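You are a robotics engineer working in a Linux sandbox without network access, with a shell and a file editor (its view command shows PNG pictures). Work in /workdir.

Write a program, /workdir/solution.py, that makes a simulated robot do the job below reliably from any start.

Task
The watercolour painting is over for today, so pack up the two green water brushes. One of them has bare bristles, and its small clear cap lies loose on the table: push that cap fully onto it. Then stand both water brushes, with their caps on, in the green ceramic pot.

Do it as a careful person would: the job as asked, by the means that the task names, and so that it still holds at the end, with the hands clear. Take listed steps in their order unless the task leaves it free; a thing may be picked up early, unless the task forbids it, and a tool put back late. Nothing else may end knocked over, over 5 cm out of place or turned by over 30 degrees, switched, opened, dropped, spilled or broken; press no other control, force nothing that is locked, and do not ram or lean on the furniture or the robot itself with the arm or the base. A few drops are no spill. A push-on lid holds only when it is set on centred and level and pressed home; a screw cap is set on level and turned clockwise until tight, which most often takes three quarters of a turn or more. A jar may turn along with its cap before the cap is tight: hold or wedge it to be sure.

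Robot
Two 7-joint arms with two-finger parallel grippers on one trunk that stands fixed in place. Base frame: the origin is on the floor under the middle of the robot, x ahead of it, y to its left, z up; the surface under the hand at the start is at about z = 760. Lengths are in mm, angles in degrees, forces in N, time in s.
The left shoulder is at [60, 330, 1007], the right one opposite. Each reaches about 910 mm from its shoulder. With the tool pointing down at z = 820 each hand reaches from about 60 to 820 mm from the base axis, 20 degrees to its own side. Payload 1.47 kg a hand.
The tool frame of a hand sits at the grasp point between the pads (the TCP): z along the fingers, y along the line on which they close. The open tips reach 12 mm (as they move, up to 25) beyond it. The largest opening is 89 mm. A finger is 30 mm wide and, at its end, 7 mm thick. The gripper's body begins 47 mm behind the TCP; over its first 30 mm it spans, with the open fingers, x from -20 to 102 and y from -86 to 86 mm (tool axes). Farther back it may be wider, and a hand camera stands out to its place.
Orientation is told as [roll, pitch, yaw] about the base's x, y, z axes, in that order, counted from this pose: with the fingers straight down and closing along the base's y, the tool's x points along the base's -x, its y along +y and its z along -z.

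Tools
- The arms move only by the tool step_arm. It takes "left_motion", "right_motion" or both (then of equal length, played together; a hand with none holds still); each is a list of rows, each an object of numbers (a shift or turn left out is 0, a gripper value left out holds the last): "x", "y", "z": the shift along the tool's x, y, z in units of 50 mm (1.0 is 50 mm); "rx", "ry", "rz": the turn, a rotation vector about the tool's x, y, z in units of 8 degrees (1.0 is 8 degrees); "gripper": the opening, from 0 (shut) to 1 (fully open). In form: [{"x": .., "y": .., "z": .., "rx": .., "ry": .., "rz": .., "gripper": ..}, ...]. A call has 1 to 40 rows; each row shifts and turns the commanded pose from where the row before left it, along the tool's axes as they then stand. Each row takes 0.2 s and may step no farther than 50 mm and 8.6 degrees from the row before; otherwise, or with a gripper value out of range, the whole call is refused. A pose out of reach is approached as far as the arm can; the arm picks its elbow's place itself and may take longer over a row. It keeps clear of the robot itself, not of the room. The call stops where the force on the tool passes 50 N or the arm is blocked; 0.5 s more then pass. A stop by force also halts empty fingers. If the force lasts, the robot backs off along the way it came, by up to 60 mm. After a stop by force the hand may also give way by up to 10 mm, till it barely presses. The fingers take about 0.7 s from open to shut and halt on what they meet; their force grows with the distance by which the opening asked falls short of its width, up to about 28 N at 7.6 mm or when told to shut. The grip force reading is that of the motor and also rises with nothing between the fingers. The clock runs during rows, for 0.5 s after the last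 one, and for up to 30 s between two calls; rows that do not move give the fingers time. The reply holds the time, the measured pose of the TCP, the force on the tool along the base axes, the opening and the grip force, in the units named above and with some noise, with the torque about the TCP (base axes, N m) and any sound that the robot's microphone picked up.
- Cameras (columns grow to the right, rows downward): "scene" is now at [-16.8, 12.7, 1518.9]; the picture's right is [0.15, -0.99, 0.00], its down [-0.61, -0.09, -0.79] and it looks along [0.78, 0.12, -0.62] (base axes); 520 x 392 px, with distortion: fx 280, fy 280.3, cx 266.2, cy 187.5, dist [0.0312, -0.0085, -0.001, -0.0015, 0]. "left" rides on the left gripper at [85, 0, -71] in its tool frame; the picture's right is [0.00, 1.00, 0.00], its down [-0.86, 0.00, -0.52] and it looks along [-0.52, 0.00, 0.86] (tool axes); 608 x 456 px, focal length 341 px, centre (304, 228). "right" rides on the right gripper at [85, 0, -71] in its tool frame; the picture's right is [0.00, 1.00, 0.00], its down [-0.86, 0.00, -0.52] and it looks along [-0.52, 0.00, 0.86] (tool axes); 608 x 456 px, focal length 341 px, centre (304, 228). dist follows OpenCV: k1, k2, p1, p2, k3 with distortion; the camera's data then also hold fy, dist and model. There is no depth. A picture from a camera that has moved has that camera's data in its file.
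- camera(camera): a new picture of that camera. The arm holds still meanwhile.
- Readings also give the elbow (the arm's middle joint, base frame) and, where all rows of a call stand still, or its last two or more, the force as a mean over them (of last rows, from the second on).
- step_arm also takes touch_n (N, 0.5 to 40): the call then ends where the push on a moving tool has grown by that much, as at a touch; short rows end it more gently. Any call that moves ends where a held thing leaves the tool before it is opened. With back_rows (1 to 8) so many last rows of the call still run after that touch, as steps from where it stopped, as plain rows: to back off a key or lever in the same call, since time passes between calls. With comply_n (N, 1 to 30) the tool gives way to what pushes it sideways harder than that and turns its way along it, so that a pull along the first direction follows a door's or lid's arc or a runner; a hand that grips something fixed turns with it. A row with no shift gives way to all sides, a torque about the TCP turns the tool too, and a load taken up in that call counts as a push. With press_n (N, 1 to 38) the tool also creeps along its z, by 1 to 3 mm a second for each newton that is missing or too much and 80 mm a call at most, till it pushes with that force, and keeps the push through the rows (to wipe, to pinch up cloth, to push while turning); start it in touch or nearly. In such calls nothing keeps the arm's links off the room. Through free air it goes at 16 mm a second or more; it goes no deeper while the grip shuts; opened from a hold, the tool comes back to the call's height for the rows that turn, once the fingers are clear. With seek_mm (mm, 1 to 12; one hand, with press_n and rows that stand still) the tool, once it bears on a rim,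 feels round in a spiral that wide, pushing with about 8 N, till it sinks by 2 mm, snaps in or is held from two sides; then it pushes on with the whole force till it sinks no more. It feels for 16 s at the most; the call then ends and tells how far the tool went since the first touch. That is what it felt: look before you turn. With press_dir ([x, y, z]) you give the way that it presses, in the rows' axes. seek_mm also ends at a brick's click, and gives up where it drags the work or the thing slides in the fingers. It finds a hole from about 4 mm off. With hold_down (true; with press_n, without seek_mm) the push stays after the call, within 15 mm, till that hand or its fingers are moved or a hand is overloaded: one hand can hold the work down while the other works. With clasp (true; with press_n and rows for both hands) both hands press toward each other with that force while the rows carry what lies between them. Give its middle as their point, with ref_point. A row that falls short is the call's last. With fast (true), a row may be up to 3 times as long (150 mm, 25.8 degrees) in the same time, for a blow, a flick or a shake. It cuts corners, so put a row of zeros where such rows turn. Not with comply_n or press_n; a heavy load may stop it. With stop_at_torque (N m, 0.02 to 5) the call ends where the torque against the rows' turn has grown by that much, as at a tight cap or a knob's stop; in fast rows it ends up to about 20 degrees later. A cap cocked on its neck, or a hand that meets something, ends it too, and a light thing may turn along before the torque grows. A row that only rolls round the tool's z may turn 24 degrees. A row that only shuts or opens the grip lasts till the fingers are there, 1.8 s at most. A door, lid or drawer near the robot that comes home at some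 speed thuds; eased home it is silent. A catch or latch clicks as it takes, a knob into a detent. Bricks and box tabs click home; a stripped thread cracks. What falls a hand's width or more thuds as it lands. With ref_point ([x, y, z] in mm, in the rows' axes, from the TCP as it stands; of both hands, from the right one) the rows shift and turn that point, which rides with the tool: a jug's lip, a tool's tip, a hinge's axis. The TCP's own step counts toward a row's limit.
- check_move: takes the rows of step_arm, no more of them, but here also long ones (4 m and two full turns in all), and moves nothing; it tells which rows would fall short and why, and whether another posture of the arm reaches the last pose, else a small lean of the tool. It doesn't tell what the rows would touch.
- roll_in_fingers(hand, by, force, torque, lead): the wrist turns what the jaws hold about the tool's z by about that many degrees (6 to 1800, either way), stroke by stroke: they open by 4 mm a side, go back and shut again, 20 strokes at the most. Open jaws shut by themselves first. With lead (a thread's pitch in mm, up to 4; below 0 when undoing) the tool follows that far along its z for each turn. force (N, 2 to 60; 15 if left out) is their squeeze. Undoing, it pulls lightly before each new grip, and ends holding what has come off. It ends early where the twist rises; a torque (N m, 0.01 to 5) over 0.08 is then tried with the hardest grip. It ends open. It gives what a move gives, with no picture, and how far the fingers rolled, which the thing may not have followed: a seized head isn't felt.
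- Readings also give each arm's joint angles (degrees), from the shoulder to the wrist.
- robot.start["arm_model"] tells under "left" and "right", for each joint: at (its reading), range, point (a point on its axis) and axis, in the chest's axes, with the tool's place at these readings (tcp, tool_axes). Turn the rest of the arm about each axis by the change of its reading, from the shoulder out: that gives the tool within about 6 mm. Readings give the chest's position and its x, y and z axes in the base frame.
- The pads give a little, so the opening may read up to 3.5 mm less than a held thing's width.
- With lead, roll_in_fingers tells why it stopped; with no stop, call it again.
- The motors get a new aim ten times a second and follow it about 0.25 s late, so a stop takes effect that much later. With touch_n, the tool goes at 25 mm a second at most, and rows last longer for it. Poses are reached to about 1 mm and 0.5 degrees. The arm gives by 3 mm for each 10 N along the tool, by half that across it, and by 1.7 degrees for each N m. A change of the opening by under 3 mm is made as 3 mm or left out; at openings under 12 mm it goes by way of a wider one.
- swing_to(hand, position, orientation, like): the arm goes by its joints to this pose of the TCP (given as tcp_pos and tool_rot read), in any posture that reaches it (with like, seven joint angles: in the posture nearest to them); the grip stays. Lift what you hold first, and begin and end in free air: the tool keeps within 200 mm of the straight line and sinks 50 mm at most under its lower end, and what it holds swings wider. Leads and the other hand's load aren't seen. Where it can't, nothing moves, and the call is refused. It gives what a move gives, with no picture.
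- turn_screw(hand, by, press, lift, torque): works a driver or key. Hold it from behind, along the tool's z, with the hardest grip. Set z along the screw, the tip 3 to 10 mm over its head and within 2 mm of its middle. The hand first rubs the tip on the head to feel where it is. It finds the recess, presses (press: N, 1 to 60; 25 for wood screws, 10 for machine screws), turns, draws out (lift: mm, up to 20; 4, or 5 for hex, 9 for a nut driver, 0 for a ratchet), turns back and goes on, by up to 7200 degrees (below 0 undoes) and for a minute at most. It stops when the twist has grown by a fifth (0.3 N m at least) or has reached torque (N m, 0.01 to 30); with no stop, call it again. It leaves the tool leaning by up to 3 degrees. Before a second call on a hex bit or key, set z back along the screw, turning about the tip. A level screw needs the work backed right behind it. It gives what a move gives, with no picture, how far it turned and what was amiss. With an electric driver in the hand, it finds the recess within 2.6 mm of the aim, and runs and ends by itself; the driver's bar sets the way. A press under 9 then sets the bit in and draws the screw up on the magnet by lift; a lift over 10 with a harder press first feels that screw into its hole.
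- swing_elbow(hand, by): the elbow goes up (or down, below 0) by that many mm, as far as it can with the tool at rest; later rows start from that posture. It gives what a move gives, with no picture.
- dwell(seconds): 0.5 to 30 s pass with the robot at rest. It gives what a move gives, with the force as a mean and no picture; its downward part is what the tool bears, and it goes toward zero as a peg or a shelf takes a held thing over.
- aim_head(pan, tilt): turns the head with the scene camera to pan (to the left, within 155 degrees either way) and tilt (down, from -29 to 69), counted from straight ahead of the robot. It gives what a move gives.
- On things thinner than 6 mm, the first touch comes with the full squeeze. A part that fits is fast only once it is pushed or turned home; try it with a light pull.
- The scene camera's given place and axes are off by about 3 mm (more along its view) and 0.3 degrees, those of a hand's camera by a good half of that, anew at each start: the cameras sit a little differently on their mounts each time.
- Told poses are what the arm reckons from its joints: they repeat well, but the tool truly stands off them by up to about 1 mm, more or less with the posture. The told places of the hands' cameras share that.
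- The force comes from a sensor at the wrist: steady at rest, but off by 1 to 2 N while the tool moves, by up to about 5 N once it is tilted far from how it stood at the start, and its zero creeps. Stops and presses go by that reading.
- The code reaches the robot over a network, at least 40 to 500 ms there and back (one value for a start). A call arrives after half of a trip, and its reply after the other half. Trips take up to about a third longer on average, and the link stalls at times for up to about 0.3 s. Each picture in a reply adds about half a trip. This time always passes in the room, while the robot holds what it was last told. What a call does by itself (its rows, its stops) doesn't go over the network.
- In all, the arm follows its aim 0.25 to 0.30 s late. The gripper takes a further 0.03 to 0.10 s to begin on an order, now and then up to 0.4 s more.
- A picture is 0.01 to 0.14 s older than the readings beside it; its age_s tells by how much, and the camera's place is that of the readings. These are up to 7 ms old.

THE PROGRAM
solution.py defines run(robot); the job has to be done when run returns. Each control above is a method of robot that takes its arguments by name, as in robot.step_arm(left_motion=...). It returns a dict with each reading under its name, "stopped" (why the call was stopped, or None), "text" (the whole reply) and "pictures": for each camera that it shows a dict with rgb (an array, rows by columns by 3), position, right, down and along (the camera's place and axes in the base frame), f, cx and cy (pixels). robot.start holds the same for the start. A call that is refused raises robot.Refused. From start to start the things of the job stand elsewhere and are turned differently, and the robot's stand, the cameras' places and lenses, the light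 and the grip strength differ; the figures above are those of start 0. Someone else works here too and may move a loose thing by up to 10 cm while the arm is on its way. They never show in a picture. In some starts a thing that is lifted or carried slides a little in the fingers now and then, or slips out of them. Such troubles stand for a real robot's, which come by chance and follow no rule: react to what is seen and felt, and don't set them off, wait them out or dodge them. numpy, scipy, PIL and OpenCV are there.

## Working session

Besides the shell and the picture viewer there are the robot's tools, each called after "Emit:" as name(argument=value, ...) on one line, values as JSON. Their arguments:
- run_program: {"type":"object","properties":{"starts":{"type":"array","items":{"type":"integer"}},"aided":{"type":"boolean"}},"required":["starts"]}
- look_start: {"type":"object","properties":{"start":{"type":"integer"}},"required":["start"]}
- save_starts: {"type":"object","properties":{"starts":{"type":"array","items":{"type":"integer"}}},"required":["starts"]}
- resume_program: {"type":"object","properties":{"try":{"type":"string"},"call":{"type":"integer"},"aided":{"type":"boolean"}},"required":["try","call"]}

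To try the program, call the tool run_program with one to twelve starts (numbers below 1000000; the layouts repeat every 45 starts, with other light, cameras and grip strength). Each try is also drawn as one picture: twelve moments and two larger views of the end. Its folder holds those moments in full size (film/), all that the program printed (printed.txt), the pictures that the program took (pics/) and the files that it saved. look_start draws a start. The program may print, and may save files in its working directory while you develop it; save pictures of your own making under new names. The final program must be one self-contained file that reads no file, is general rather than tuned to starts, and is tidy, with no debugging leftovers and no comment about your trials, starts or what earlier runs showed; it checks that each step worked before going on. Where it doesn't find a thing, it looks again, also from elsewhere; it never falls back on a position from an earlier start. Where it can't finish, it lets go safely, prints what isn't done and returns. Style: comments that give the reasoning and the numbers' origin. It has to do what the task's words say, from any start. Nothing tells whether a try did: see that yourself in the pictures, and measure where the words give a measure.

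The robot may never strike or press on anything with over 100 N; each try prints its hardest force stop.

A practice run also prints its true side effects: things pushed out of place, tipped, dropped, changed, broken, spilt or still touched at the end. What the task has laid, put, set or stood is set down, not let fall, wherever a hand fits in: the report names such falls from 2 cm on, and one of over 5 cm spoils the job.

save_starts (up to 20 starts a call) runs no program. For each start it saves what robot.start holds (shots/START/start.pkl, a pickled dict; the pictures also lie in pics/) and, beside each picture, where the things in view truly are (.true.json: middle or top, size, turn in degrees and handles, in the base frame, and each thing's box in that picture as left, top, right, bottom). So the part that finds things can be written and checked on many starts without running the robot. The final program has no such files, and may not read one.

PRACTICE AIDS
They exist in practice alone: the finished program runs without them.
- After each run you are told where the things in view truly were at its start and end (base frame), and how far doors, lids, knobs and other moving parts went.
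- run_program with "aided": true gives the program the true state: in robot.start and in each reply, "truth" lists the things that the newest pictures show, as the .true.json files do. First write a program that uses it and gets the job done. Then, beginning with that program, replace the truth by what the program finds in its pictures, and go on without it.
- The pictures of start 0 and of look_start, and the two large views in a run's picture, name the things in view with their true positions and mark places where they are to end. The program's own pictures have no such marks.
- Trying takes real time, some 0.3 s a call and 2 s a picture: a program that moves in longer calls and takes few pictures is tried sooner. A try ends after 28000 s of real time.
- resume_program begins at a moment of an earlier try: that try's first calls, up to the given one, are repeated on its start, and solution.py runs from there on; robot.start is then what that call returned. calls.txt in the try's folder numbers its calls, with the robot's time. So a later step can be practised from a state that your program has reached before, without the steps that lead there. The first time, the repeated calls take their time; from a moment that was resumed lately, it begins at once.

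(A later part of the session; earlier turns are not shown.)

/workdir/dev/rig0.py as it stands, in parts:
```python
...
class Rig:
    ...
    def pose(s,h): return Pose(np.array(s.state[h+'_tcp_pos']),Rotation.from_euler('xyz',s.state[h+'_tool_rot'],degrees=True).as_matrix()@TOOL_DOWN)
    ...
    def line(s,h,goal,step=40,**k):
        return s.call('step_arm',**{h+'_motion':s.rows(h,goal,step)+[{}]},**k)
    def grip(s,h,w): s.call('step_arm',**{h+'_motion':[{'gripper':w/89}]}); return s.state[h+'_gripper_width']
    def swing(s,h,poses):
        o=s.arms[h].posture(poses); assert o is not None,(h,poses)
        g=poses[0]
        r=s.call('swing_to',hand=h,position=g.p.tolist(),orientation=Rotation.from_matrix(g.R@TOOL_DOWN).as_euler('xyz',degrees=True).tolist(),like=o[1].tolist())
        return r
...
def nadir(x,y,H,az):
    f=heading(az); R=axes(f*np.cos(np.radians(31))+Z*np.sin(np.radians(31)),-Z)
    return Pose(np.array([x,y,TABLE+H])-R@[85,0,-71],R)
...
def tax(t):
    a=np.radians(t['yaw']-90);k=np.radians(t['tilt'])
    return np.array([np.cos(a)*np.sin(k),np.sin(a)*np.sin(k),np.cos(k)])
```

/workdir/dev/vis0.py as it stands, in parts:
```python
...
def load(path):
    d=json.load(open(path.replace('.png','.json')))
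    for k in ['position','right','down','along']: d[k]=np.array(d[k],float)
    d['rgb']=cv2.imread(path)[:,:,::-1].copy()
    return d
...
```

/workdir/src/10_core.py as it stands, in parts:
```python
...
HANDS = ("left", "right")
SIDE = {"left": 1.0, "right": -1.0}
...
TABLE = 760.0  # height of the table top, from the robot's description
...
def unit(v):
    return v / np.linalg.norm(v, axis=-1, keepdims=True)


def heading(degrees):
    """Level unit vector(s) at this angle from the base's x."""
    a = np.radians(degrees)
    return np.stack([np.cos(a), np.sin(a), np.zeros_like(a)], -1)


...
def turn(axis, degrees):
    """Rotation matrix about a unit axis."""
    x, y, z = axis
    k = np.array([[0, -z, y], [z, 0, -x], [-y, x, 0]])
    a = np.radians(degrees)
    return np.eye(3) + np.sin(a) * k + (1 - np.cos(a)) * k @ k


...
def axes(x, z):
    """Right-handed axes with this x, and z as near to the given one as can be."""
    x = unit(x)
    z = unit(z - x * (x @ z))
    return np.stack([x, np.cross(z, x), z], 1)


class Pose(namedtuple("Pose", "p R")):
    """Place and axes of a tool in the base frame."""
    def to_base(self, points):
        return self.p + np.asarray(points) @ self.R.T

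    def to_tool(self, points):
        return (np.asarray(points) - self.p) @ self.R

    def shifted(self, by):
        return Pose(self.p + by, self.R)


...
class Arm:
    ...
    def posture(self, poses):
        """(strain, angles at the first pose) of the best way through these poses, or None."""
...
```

```bash
cd /workdir && sed -n '/^def run/,$p' solution.py; cat dev/lib0.py | sed -n 1,200p; cat dev/vis0.py; cat dev/mont.py; ls runs
```

```text
def run(robot):
    g=Rig(robot); T={t['name']:t for t in robot.start['truth']}
    def pic(h,tag):
        r=g.pic(h,tag)
        for t in r['truth']:
            if 'centre' in t and t['name'] in T and np.linalg.norm(np.subtract(t['centre'],T[t['name']]['centre']))>4 and t['centre'][2]<T[t['name']]['centre'][2]+15: print('MOVED',tag,t['name'],T[t['name']]['centre'],t['centre'],T[t['name']].get('yaw'),t.get('yaw'),t.get('tilt'))
            T[t['name']]=t
        return r
    def pair(h,pose,tag,b=40,sw=False):
        y=pose.R[:,1]
        (g.swing(h,[pose.shifted(-y*b/2)]) if sw else g.line(h,pose.shifted(-y*b/2))); pic(h,tag+'a')
        g.line(h,pose.shifted(y*b/2)); pic(h,tag+'b')
    def rel(h,n,tag):
        r=pic(h,tag); t=tr(r,n); print(tag,g.state['time'],t and g.pose(h).to_tool(t['centre']).round(1),t and (t['yaw'],t['tilt']),g.state[h+'_gripper_width'],g.state[h+'_grasp_force'])
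    for h in HANDS: pair(h,nadir(540,220*SIDE[h],450,0),'survey',50,True)
    c=T[S]['centre']; pair('left',nadir(c[0],c[1],270,0),'lookS',50)
    c=T[P]['centre']; pair('right',nadir(c[0],c[1],270,0),'lookP',50)
    # brush
    h='right'
    for k in range(2):
        t=T[P]; a=tax(t); R=axes(a*[1,1,0],-Z); p=np.array(t['centre'])-10*a; p[2]=785
        if np.linalg.norm((p-T['brush pot']['centre'])[:2])<125: R=turn(unit(a*[1,1,0]),20)@R; p=p+18*Z-18*R[:,2]-35*Z
        G=Pose(p,R)
        g.swing(h,[G.shifted(140*Z),G]); g.grip(h,36); pic(h,'aboveP')
        if np.linalg.norm(np.subtract(T[P]['centre'],t['centre']))<4: break
    g.line(h,G.shifted(35*Z)); pic(h,'nearP')
    g.line(h,G.shifted(-6*Z),step=5,touch_n=3); g.line(h,g.pose(h).shifted(Z)); g.grip(h,0); rel(h,P,'heldP0')
    g.line(h,G.shifted(140*Z)); rel(h,P,'heldP1')
    h='left'
    for k in range(2):
        t=T[C]; m=unit(-tax(t)*[1,1,0])
        for lean in (0,5,10,15,20):
            R=turn(np.cross(m,Z),lean)@axes(m,-Z); p=np.array(t['centre'])+m*19; p[2]=TABLE
            low=R@[-15,0,25]; p=p-m*(14+ (R@[0,0,18])@m); p[2]=TABLE-low[2]
            G=Pose(p,R)
            if g.arms[h].posture([G.shifted(130*Z),G]): break
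        print('lean',lean)
        g.swing(h,[G.shifted(130*Z),G]); g.grip(h,19); pic(h,'aboveC')
        if np.linalg.norm(np.subtract(T[C]['centre'],t['centre']))<4: break
    g.line(h,G.shifted(60*Z)); pic(h,'midC')
    g.line(h,G.shifted(25*Z)); pic(h,'nearC')
    g.line(h,G.shifted(-6*Z),step=5,touch_n=3); g.line(h,g.pose(h).shifted(0.7*Z)); g.grip(h,0); rel(h,C,'heldC0')
    g.line(h,g.pose(h).shifted(135*Z)); rel(h,C,'heldC1')
    pot=np.array(T['brush pot']['centre'])
    M=np.array([480,0 if pot[1]>130 else 130 if pot[1]<0 else -80,940.]); a=heading(165.)
    Rr=turn(a,-45)@axes(a,-Z); Rl=turn(a,45)@axes(-a,-Z)@turn(Y,-lean).T
    PR=Pose(M-Rr@[52,0,17.6],Rr)
    Rl=turn(a,45)@turn(np.cross(-a,Z),lean)@axes(-a,-Z)
    mouth=np.array([14,0,18.]); PL=Pose(M+45*a-Rl@mouth,Rl)
    s=np.sign(-Rl[:,2]@Rr[:,1]); Rm=turn(Rr[:,1],-45)@Rl
    if (Rm[:,0]@Rr[:,2])>0: Rm=turn(Rr[:,1],45)@Rl
    PM=Pose(PR.to_base([62,16*s,45])-Rm@mouth,Rm); away=s*Rr[:,1]
    g.swing('right',[PR]); rel('right',P,'ownP')
    g.swing('left',[PM.shifted(70*away),PM,PL]); g.line('left',PM); rel('right',C,'crossC'); rel('left',C,'ownC0')
    g.line('left',PM.shifted(30*away)); g.line('left',PL.shifted(30*away)); g.line('left',PL); rel('left',C,'crossP'); rel('right',P,'ownP2')
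    print(g.state['left_joint angles'],g.state['right_joint angles'])
import numpy as np, cv2, pickle, time, os
from scipy.spatial.transform import Rotation as Rot
R0=np.diag([-1.,1,-1])
def rpy2R(a): return Rot.from_euler('xyz',a,degrees=True).as_matrix()@R0
def R2rpy(R): return Rot.from_matrix(R@R0).as_euler('xyz',degrees=True)
def rv(v): return Rot.from_rotvec(np.radians(v)).as_matrix()
def Rz(a): return rv([0,0,a])
def Ry(a): return rv([0,a,0])
def Rx(a): return rv([a,0,0])
def ang(R): return np.degrees(Rot.from_matrix(R).as_rotvec())
class B:
    def __init__(s,robot):
        s.r=robot; s.last=dict(robot.start); s.log=[]; s.verbose=False
    def up(s,r):
        s.last.update(r); return r
    def pose(s,h): return np.array(s.last[h+'_tcp_pos']),rpy2R(s.last[h+'_tool_rot'])
    def rows(s,h,p,R,g=None,step=40,turn=8,n=None):
        p0,Ra=s.pose(h); p=np.array(p,float)
        w=ang(Ra.T@R)
        n=n or max(1,int(np.ceil(max(np.linalg.norm(p-p0)/step,np.linalg.norm(w)/turn))))
        rows=[]
        for i in range(n):
            d=(Ra@rv(w*i/n)).T@(p-p0)/n/50
            row=dict(zip(['x','y','z','rx','ry','rz'],map(float,[*d,*(w/n/8)])))
            if g is not None: row['gripper']=g
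            rows.append(row)
        return rows
    def go(s,h,p,R,g=None,step=40,turn=8,**k):
        r=s.up(s.r.step_arm(**{h+'_motion':s.rows(h,p,R,g,step,turn)},**k))
        q,Q=s.pose(h)
        s.verbose and print('go',h,np.round(p,1),'err',np.round(q-p,1),np.round(ang(R.T@Q),1),r['stopped'],'F',r[h+'_wrist_force'],'w',r[h+'_gripper_width'],r[h+'_grasp_force'],'j',r[h+'_joint angles'],list(r.get('pictures',{})),r['time'])
        return r
    def grip(s,h,g):
        r=s.up(s.r.step_arm(**{h+'_motion':[{'gripper':g}]}))
        print('grip',h,g,r[h+'_gripper_width'],r[h+'_grasp_force'],r[h+'_wrist_force'])
        return r
    def swing(s,h,p,R,like=None):
        k={} if like is None else {'like':[float(v) for v in like]}
        r=s.up(s.r.swing_to(hand=h,position=[float(v) for v in p],orientation=[float(v) for v in R2rpy(R)],**k))
        q,Q=s.pose(h)
        print('swing',h,np.round(p,1),'err',np.round(q-p,1),np.round(ang(R.T@Q),1),r['stopped'],'j',r[h+'_joint angles'],r['time'])
        return r
    def pic(s,c):
        r=s.up(s.r.camera(camera=c)); s.log.append(r); return r['pictures'][c]
    def save(s,n='log.pkl'): pickle.dump(s.log,open(n,'wb'))
def truth(r,name):
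    t=r['truth']
    for x in t:
        if x['name']==name: return x
def bestq(arm,p,R,q0=None,n=12):
    rng=np.random.default_rng(0); best=None
    for j7 in [-120,-40,40,120]:
      for j5 in [0,-60,60]:
        q=arm.ik(np.array(p,float),R,[0,30,0,90,j5,60,j7],margin=10)
        if q is None: continue
        c=np.sum((q[[0,2,4]]/60)**2)+(q[6]/150)**4
        if best is None or c<best[0]: best=(c,q)
    return None if best is None else best[1]
def smart(b,A,h,p,R):
    q=bestq(A[h],p,R); print('like',None if q is None else q.round(0))
    return b.swing(h,p,R,q)
def axis(t):
    a=np.radians(t['yaw']-90);k=np.radians(t['tilt'])
    return np.array([np.cos(a)*np.sin(k),np.sin(a)*np.sin(k),np.cos(k)])
def frame(x,z):
    z=np.array(z,float);z/=np.linalg.norm(z);x=x-z*(x@z);x=x/np.linalg.norm(x)
    return np.stack([x,np.cross(z,x),z],1)
def rel(b,r,h,name):
    t=truth(r,name)
    if t is None: print('no',name); return
    p,R=b.pose(h); print('REL',name,h,np.round(R.T@(t['centre']-p),1),np.round(R.T@axis(t),3),t['centre'])
def fine(b,h,p,R,**k):
    r=b.go(h,p,R,step=10,**k)
    for i in range(3):
        q,Q=b.pose(h)
        if r['stopped'] or (np.linalg.norm(q-p)<0.5 and np.linalg.norm(ang(Q.T@R))<0.4): break
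        r=b.go(h,p,R,**k)
    return r
def push(b,hc,hb,a,top,say=print):
    P={h:b.pose(h) for h in (hc,hb)}
    for i in range(14):
        mot={}
        for h,sg in ((hc,-1),(hb,1)):
            q,Q=b.pose(h); p,R=P[h]; p=p+a*((q-p)@a+sg*1.6)
            mot[h+'_motion']=b.rows(h,p,R,n=2)
        r=b.up(b.r.step_arm(**mot))
        F=np.array(r[hc+'_wrist_force']); pc,Rc=b.pose(hc); pb,Rb=b.pose(hb)
        say(i,(Rc.T@F).round(1),'gap',round((pc-pb)@a-(P[hc][0]-P[hb][0])@a,1),ang(P[hc][1].T@Rc).round(1),ang(P[hb][1].T@Rb).round(1),r[hc+'_gripper_width'],r[hb+'_gripper_width'],r.get('heard'),r['stopped'])
        if F@a>top or r['stopped']: break
import numpy as np, cv2, json, pickle
def load(path):
    d=json.load(open(path.replace('.png','.json')))
    for k in ['position','right','down','along']: d[k]=np.array(d[k],float)
    d['rgb']=cv2.imread(path)[:,:,::-1].copy()
    return d
def project(p,X):
    D=np.asarray(X,float)-p['position']
    z=D@p['along']; x=D@p['right']/z; y=D@p['down']/z
    if 'dist' in p:
        k1,k2,p1,p2,k3=p['dist']; r=x*x+y*y; g=1+r*(k1+r*(k2+r*k3))
        x,y=x*g+2*p1*x*y+p2*(r+2*x*x), y*g+p1*(r+2*y*y)+2*p2*x*y
    return np.stack([p['cx']+p['f']*x,p['cy']+p.get('fy',p['f'])*y],-1)
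def plane(p,o,u,v,ur,vr,res,interp=cv2.INTER_CUBIC):
    a=np.arange(ur[0],ur[1],res);b=np.arange(vr[0],vr[1],res)
    X=np.array(o,float)+a[None,:,None]*np.array(u,float)+b[:,None,None]*np.array(v,float)
    uv=(project(p,X)-0.5).astype(np.float32)
    return cv2.remap(p['rgb'],uv[...,0],uv[...,1],interp)
def grid(im,ur,vr,res,step=10):
    im=np.ascontiguousarray(im[:,:,::-1]).copy()
    for a in range(int(np.ceil(ur[0]/step))*step,int(ur[1]),step):
        x=int((a-ur[0])/res); cv2.line(im,(x,0),(x,10),(0,255,255)); cv2.line(im,(x,im.shape[0]-10),(x,im.shape[0]),(0,255,255)); cv2.putText(im,str(a),(x+2,20),0,0.35,(0,255,255))
    for a in range(int(np.ceil(vr[0]/step))*step,int(vr[1]),step):
        y=int((a-vr[0])/res); cv2.line(im,(0,y),(10,y),(0,255,255)); cv2.putText(im,str(a),(12,y+4),0,0.35,(0,255,255))
    return im
def axis(yaw,tilt):
    a=np.radians(yaw-90);t=np.radians(tilt)
    return np.array([np.cos(a)*np.sin(t),np.sin(a)*np.sin(t),np.cos(t)])
def side(p,o,u,ur,vr,res):
    o=np.array(o,float); v=np.cross(u,p['position']-o); v/=np.linalg.norm(v)
    return grid(plane(p,o,u,v,ur,vr,res),ur,vr,res)
import sys,cv2,numpy as np
def mont(ims,cols=2,out='/workdir/v.png',scale=1,labels=None):
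    ims=[cv2.imread(i) if isinstance(i,str) else i for i in ims]
    ims=[cv2.cvtColor(i,cv2.COLOR_GRAY2BGR) if i.ndim==2 else i for i in ims]
    ims=[cv2.resize(i,None,fx=scale,fy=scale,interpolation=cv2.INTER_CUBIC if scale>1 else cv2.INTER_AREA) for i in ims]
    h=max(i.shape[0] for i in ims);w=max(i.shape[1] for i in ims)
    rows=(len(ims)+cols-1)//cols
    M=np.zeros((rows*h,cols*w,3),np.uint8)
    for k,i in enumerate(ims):
        M[k//cols*h:k//cols*h+i.shape[0],k%cols*w:k%cols*w+i.shape[1]]=i
        if labels: cv2.putText(M,str(labels[k]),(k%cols*w+3,k//cols*h+14),0,0.45,(0,255,255),1)
    cv2.imwrite(out,M)
if __name__=='__main__':
    import os
    a=sys.argv[1:]
    mont(a[3:],int(a[1]),'/workdir/'+a[0],float(a[2]),[os.path.basename(x) for x in a[3:]])
002_start1
005_start33
006_start33
007_start33
008_start33
009_start33
010_start33
011_start0
011_start1
011_start13
011_start4
011_start7
011_start9
```

View /workdir/start0/pics/000_scene.png

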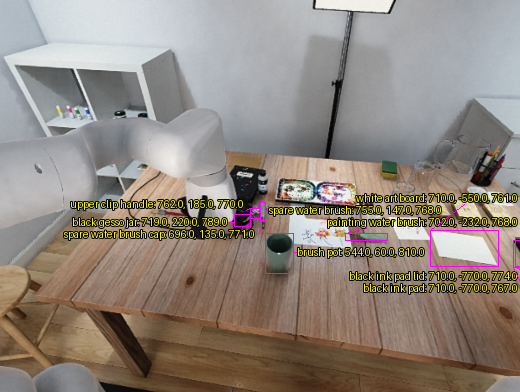

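```bash
cd /workdir && ls runs/011_start9/pics | grep png | tr '\n' ' '; python3 dev/mont.py v.png 3 1 $(ls runs/011_start9/pics/*.png | grep -v scene | tail -n +3 | head -9); cat runs/011_start9/printed.txt | head -40
```

```text
000_left.png 000_right.png 000_scene.png 002_left.png 005_left.png 007_right.png 009_right.png 012_left.png 014_left.png 016_right.png 019_right.png 022_right.png 025_right.png 030_right.png 032_right.png 036_left.png 038_left.png 040_left.png 045_left.png 047_left.png MOVED surveyb black disc magnet [778.0, -207.0, 770.0] [780.0, -225.0, 770.0] -84.0 -87.0 0
MOVED lookPa black disc magnet [780.0, -225.0, 770.0] [779.0, -187.0, 770.0] -87.0 -98.0 0
MOVED lookPa black disc magnet [779.0, -187.0, 770.0] [778.0, -207.0, 770.0] -98.0 -84.0 0
MOVED lookPa black disc magnet [778.0, -207.0, 770.0] [780.0, -225.0, 770.0] -84.0 -87.0 0
MOVED lookPb black disc magnet [780.0, -225.0, 770.0] [778.0, -207.0, 770.0] -87.0 -84.0 0
MOVED lookPb black disc magnet [778.0, -207.0, 770.0] [779.0, -187.0, 770.0] -84.0 -98.0 0
MOVED lookPb black disc magnet [779.0, -187.0, 770.0] [780.0, -225.0, 770.0] -98.0 -87.0 0
MOVED aboveP black disc magnet [780.0, -225.0, 770.0] [778.0, -207.0, 770.0] -87.0 -84.0 0
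MOVED aboveP black disc magnet [778.0, -207.0, 770.0] [779.0, -187.0, 770.0] -84.0 -98.0 0
MOVED aboveP black disc magnet [779.0, -187.0, 770.0] [780.0, -225.0, 770.0] -98.0 -87.0 0
heldP0 28.8 [ 9.7  0.6 17.1] (180.0, 87) 19.5 28.3
MOVED heldP1 black disc magnet [780.0, -225.0, 770.0] [778.0, -207.0, 770.0] -87.0 -84.0 0
MOVED heldP1 black disc magnet [778.0, -207.0, 770.0] [779.0, -187.0, 770.0] -84.0 -98.0 0
MOVED heldP1 black disc magnet [779.0, -187.0, 770.0] [780.0, -225.0, 770.0] -98.0 -87.0 0
heldP1 30.7 [ 9.8  0.3 17. ] (180.0, 87) 19.5 28.1
lean 0
MOVED aboveC black disc magnet [780.0, -225.0, 770.0] [778.0, -207.0, 770.0] -87.0 -84.0 0
MOVED aboveC black disc magnet [778.0, -207.0, 770.0] [779.0, -187.0, 770.0] -84.0 -98.0 0
MOVED aboveC black disc magnet [779.0, -187.0, 770.0] [780.0, -225.0, 770.0] -98.0 -87.0 0
MOVED midC black disc magnet [780.0, -225.0, 770.0] [778.0, -207.0, 770.0] -87.0 -84.0 0
heldC0 41.7 [-4.8 -0.1 22. ] (-112.0, 93) 12.3 27.8
MOVED heldC1 black disc magnet [778.0, -207.0, 770.0] [779.0, -187.0, 770.0] -84.0 -98.0 0
MOVED heldC1 black disc magnet [779.0, -187.0, 770.0] [780.0, -225.0, 770.0] -98.0 -87.0 0
heldC1 43.5 [-4.2 -0.1 22. ] (-112.0, 93) 12.3 28.0
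Traceback (most recent call last):
  File "solution.py", line 260, in run
    g.swing('right',[PR]); rel('right',P,'ownP')
    ~~~~~~~^^^^^^^^^^^^^^
  File "solution.py", line 192, in swing
    r=s.call('swing_to',hand=h,position=g.p.tolist(),orientation=Rotation.from_matrix(g.R@TOOL_DOWN).as_euler('xyz',degrees=True).tolist(),like=o[1].tolist())
  File "solution.py", line 177, in call
    r=getattr(s.robot,name)(**k); s.state.update(r)
```

View /workdir/v.png

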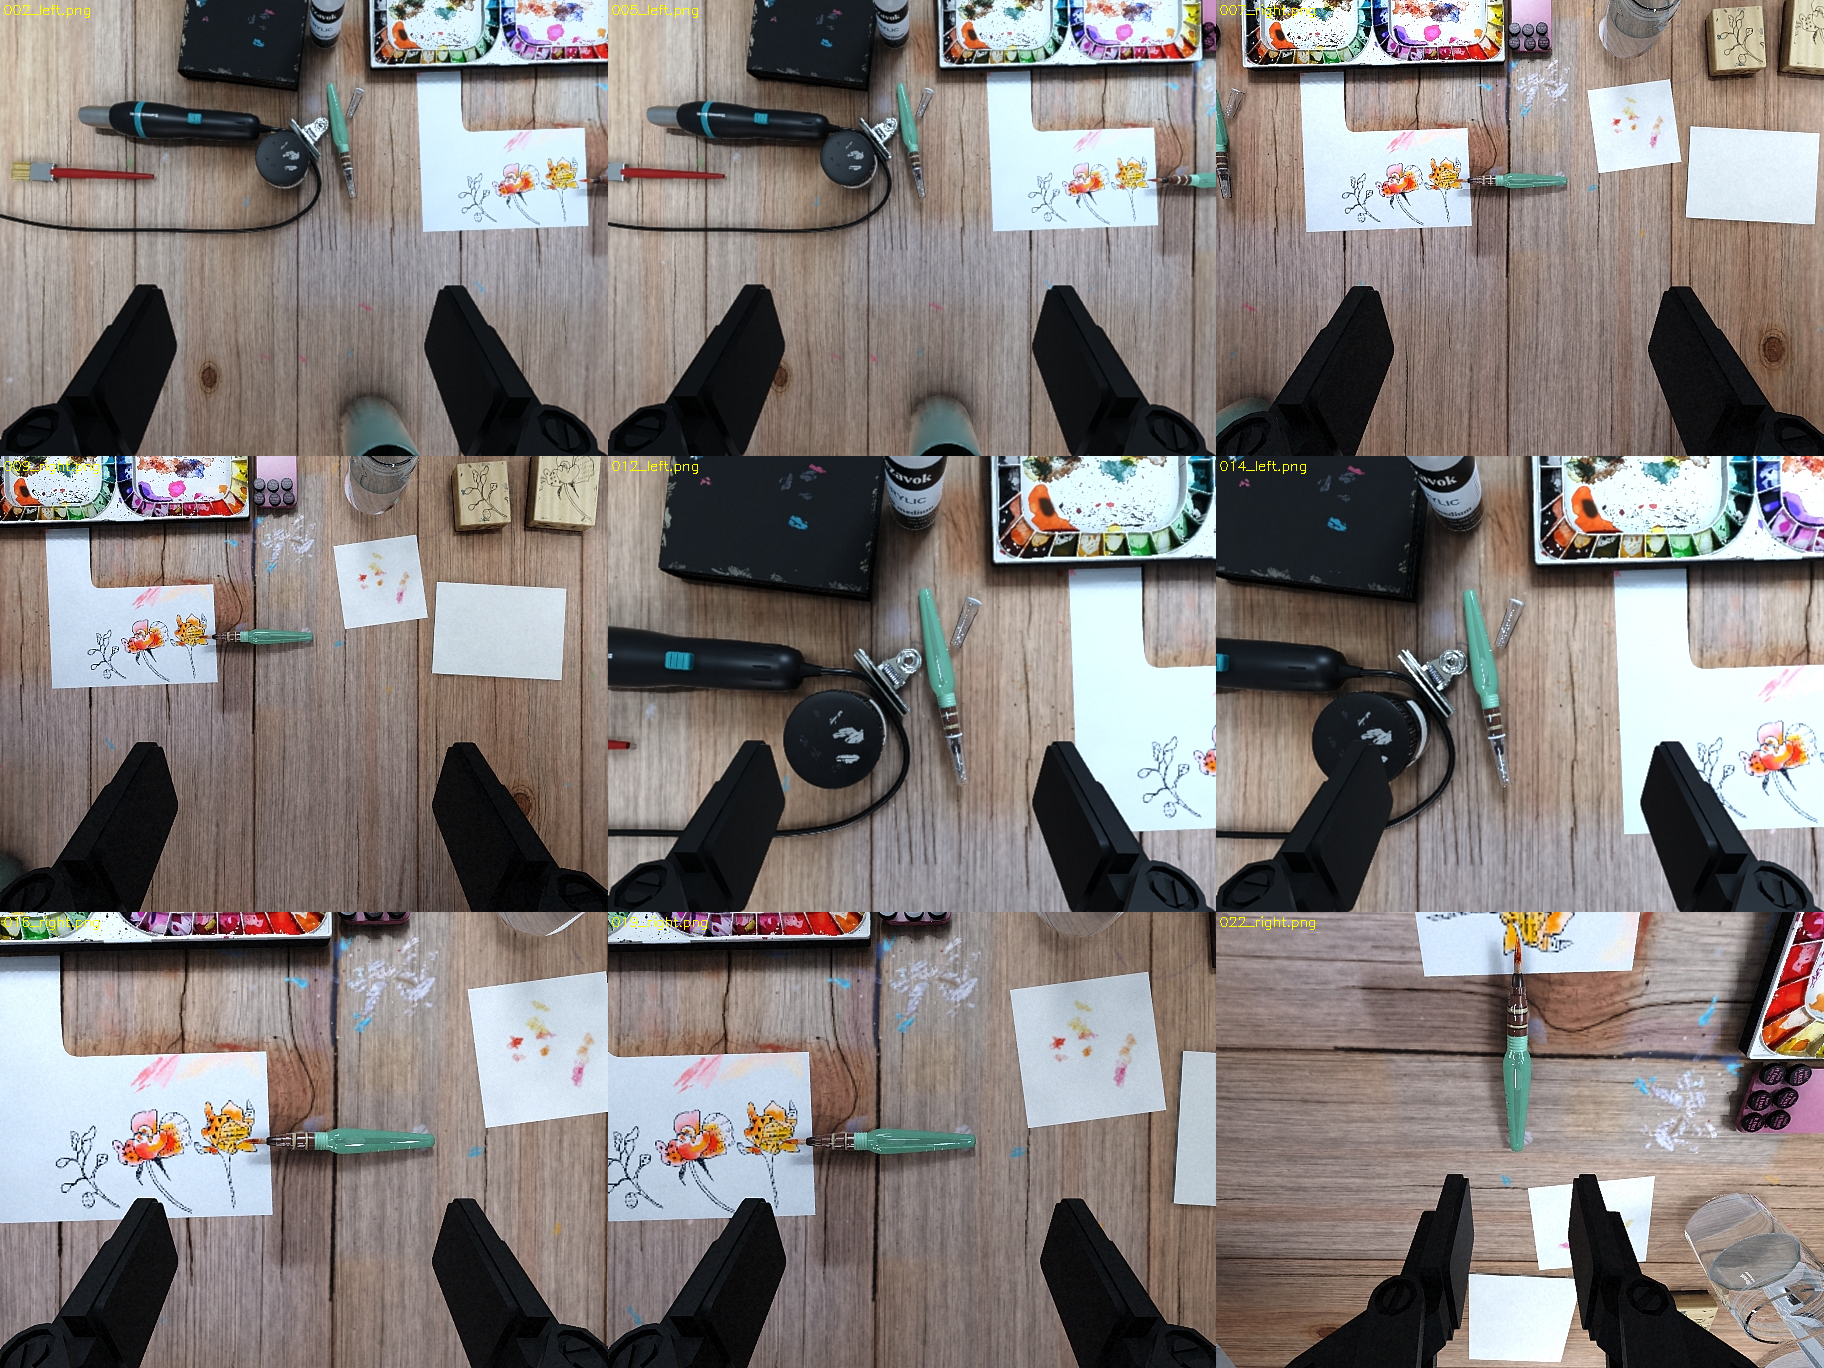

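```bash
cd /workdir && grep -n "^S\b\|^S,\|^P\b\|^S=" solution.py; python3 - <<'E'
import pickle
d=pickle.load(open('shots/0/start.pkl','rb'))
print(d['arm_model']['left']['range']); print(d.keys())
import json,glob
print(open(glob.glob('shots/0/**/*left.true.json',recursive=True)[0]).read()[:1500])
E
cat > dev/collect.py <<'E'
S,P,C,POT='spare water brush','painting water brush','painting water brush cap','brush pot'
E
grep -n "water brush" solution.py
```

```text
[[-175.0, 175.0], [-116.0, 118.0], [-175.0, 175.0], [-3.0, 181.0], [-175.0, 175.0], [-95.0, 178.0], [-175.0, 175.0]]
dict_keys(['stopped', 'text', 'time', 'left_tcp_pos', 'left_tool_rot', 'left_wrist_force', 'left_moment', 'left_gripper_width', 'left_grasp_force', 'left_joint angles', 'left_elbow', 'right_tcp_pos', 'right_tool_rot', 'right_wrist_force', 'right_moment', 'right_gripper_width', 'right_grasp_force', 'right_joint angles', 'right_elbow', 'chest position', 'chest axes', 'head pan, tilt', 'pictures', 'arm_model'])
{"time_s": 0.0, "things": [{"name": "painting water brush", "centre": [702.0, -232.0, 768.0], "size": [20.0, 16.0, 148.0], "yaw": -179.0, "tilt": 87, "foot_top_z": [756.0, 780.0], "box": [0, 322, 52, 336]}, {"name": "spare water brush", "centre": [755.0, 147.0, 768.0], "size": [20.0, 16.0, 148.0], "yaw": -79.0, "tilt": 87, "foot_top_z": [756.0, 780.0], "box": [260, 336, 285, 383]}, {"name": "brush pot", "centre": [544.0, 60.0, 810.0], "size": [84.0, 82.0, 100.0], "yaw": 80.0, "tilt": 0, "foot_top_z": [760.0, 860.0], "box": [114, 202, 223, 317]}, {"name": "black gesso jar lid", "centre": [719.0, 220.0, 814.0], "size": [62.0, 62.0, 12.0], "yaw": 5.0, "tilt": 0, "foot_top_z": [808.0, 820.0], "box": [298, 345, 346, 382]}, {"name": "black ink pad lid", "centre": [710.0, -770.0, 774.0], "size": [80.0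, 105.0, 10.0], "yaw": -94.0, "tilt": 0, "foot_top_z": [769.0, 779.0]}, {"name": "black ink pad", "centre": [710.0, -770.0, 767.0], "size": [80.0, 105.0, 14.0], "yaw": -94.0, "tilt": 0, "foot_top_z": [760.0, 774.0]}, {"name": "spare water brush cap", "centre": [696.0, 135.0, 771.0], "size": [13.0, 13.0, 38.0], "yaw": -79.0, "tilt": 87, "foot_top_z": [764.0, 779.0], "box": [253, 316, 268, 340]}, {"name": "white art board", "centre": [710.0, -550.0, 761.0], "size": [120.0, 170.0, 3.0], "yaw": -3.0, "tilt": 0, "foot_top_z": [760.0, 763.0]}, {"name": "black gesso jar", "centre": [719.0, 220.0, 789.0], "size": [60.0, 60.0, 58.0], "yaw": 5.0, "tilt": 0, "foot_top_z": [760.0, 818.0], "box": [2
207:C='painting water brush cap';P='painting water brush';S='spare water brush'
```

```bash
cd /workdir && cat > dev/collect.py <<'E'
C='painting water brush cap';P='painting water brush';S='spare water brush';POT='brush pot'
def tr(r,name):
    return next((t for t in r['truth'] if t['name']==name and 'centre' in t),None)
def run(robot):
    g=Rig(robot); T={t['name']:t for t in robot.start['truth'] if 'centre' in t}; held=set()
    def pic(h,tag):
        r=g.pic(h,tag)
        for t in r['truth']:
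            if 'centre' not in t: continue
            n=t['name']
            if n in T and 'magnet' not in n and 'handle' not in n and n not in held and np.linalg.norm(np.subtract(t['centre'],T[n]['centre']))>3: print('MOVED',g.state['time'],tag,n,T[n]['centre'],t['centre'],T[n].get('yaw'),t.get('yaw'),t.get('tilt'))
            T[n]=t
        return r
    def pair(h,pose,tag,b=40,sw=False):
        y=pose.R[:,1]
        (g.swing(h,[pose.shifted(-y*b/2)]) if sw else g.line(h,pose.shifted(-y*b/2))); pic(h,tag+'a')
        g.line(h,pose.shifted(y*b/2)); pic(h,tag+'b')
    def rel(h,n,tag,k=None):
        r=pic(h,tag); t=tr(r,n); k=k or h; print(tag,g.state['time'],t and g.pose(k).to_tool(t['centre']).round(1),g.state[k+'_gripper_width'],g.state[k+'_grasp_force'])
    for h in HANDS: pair(h,nadir(540,220*SIDE[h],450,0),'survey',80,True)
    c=T[S]['centre']; pair('left',nadir(c[0],c[1],270,0),'lookS',70)
    c=T[P]['centre']; pair('right',nadir(c[0],c[1],270,0),'lookP',70)
    h='right'
    for k in range(3):
        t=T[P]; a=tax(t); R=axes(a*[1,1,0],-Z); p=np.array(t['centre'])-8*a; p[2]=785
        G=Pose(p,R)
        g.swing(h,[G.shifted(140*Z),G]); g.grip(h,36); pic(h,'aboveP')
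        if np.linalg.norm(np.subtract(T[P]['centre'],t['centre']))>4: continue
        g.line(h,G.shifted(35*Z)); pic(h,'nearP')
        if np.linalg.norm(np.subtract(T[P]['centre'],t['centre']))<4: break
        g.line(h,G.shifted(140*Z))
    g.line(h,G.shifted(-6*Z),step=5,touch_n=3); g.line(h,g.pose(h).shifted(Z)); print('z',g.pose(h).p[2]); g.grip(h,0); held.add(P)
    g.line(h,G.shifted(140*Z)); rel(h,P,'heldP1')
    h='left'
    for k in range(3):
        t=T[C]; m=unit(-tax(t)*[1,1,0])
        for lean in (0,5,10,15,20,25):
            R=turn(np.cross(m,Z),lean)@axes(m,-Z); p=np.array(t['centre'])+m*19; p[2]=TABLE
            low=R@[-15,0,25]; p=p-m*(13.5+ (R@[0,0,18])@m); p[2]=TABLE-low[2]
            G=Pose(p,R)
            if g.arms[h].posture([G.shifted(130*Z),G]): break
        print('lean',lean)
        g.swing(h,[G.shifted(130*Z),G]); g.grip(h,18.5); pic(h,'aboveC')
        if np.linalg.norm(np.subtract(T[C]['centre'],t['centre']))>4: continue
        g.line(h,G.shifted(60*Z)); pic(h,'midC')
        g.line(h,G.shifted(25*Z)); pic(h,'nearC')
        if np.linalg.norm(np.subtract(T[C]['centre'],t['centre']))<4: break
        g.line(h,G.shifted(130*Z))
    g.line(h,G.shifted(-6*Z),step=5,touch_n=3); g.line(h,g.pose(h).shifted(0.7*Z)); print('z',g.pose(h).p[2]-G.p[2]); g.grip(h,0); held.add(C)
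    g.line(h,g.pose(h).shifted(135*Z)); rel(h,C,'heldC1')
    pot=np.array(T[POT]['centre'])
    M=np.array([480,0,960.]); a=heading(135.)
    Rr=turn(a,20)@axes(a,-Z)
    PR=Pose(M-Rr@[50,0,17.6],Rr)
    Rl=turn(a,-70)@turn(np.cross(-a,Z),lean)@axes(-a,-Z)
    mouth=np.array([14,0,18.]); PL=Pose(M+40*a-Rl@mouth,Rl)
    s=np.sign(-Rl[:,2]@Rr[:,1]); Rm=turn(Rr[:,1],-45)@Rl
    if (Rm[:,0]@Rr[:,2])>0: Rm=turn(Rr[:,1],45)@Rl
    PM=Pose(PR.to_base([62,16*s,45])-Rm@mouth,Rm); away=s*Rr[:,1]
    g.swing('right',[PR]); rel('right',P,'ownP')
    g.swing('left',[PM.shifted(70*away),PM,PL]); g.line('left',PM); rel('right',C,'crossC','left'); rel('left',C,'ownC0')
    g.line('left',PM.shifted(30*away)); g.line('left',PL.shifted(30*away)); g.line('left',PL); rel('left',C,'crossP'); rel('right',P,'ownP2')
E
cat src/10_core.py dev/rig0.py dev/collect.py > solution.py
```

```text
(no output)
```

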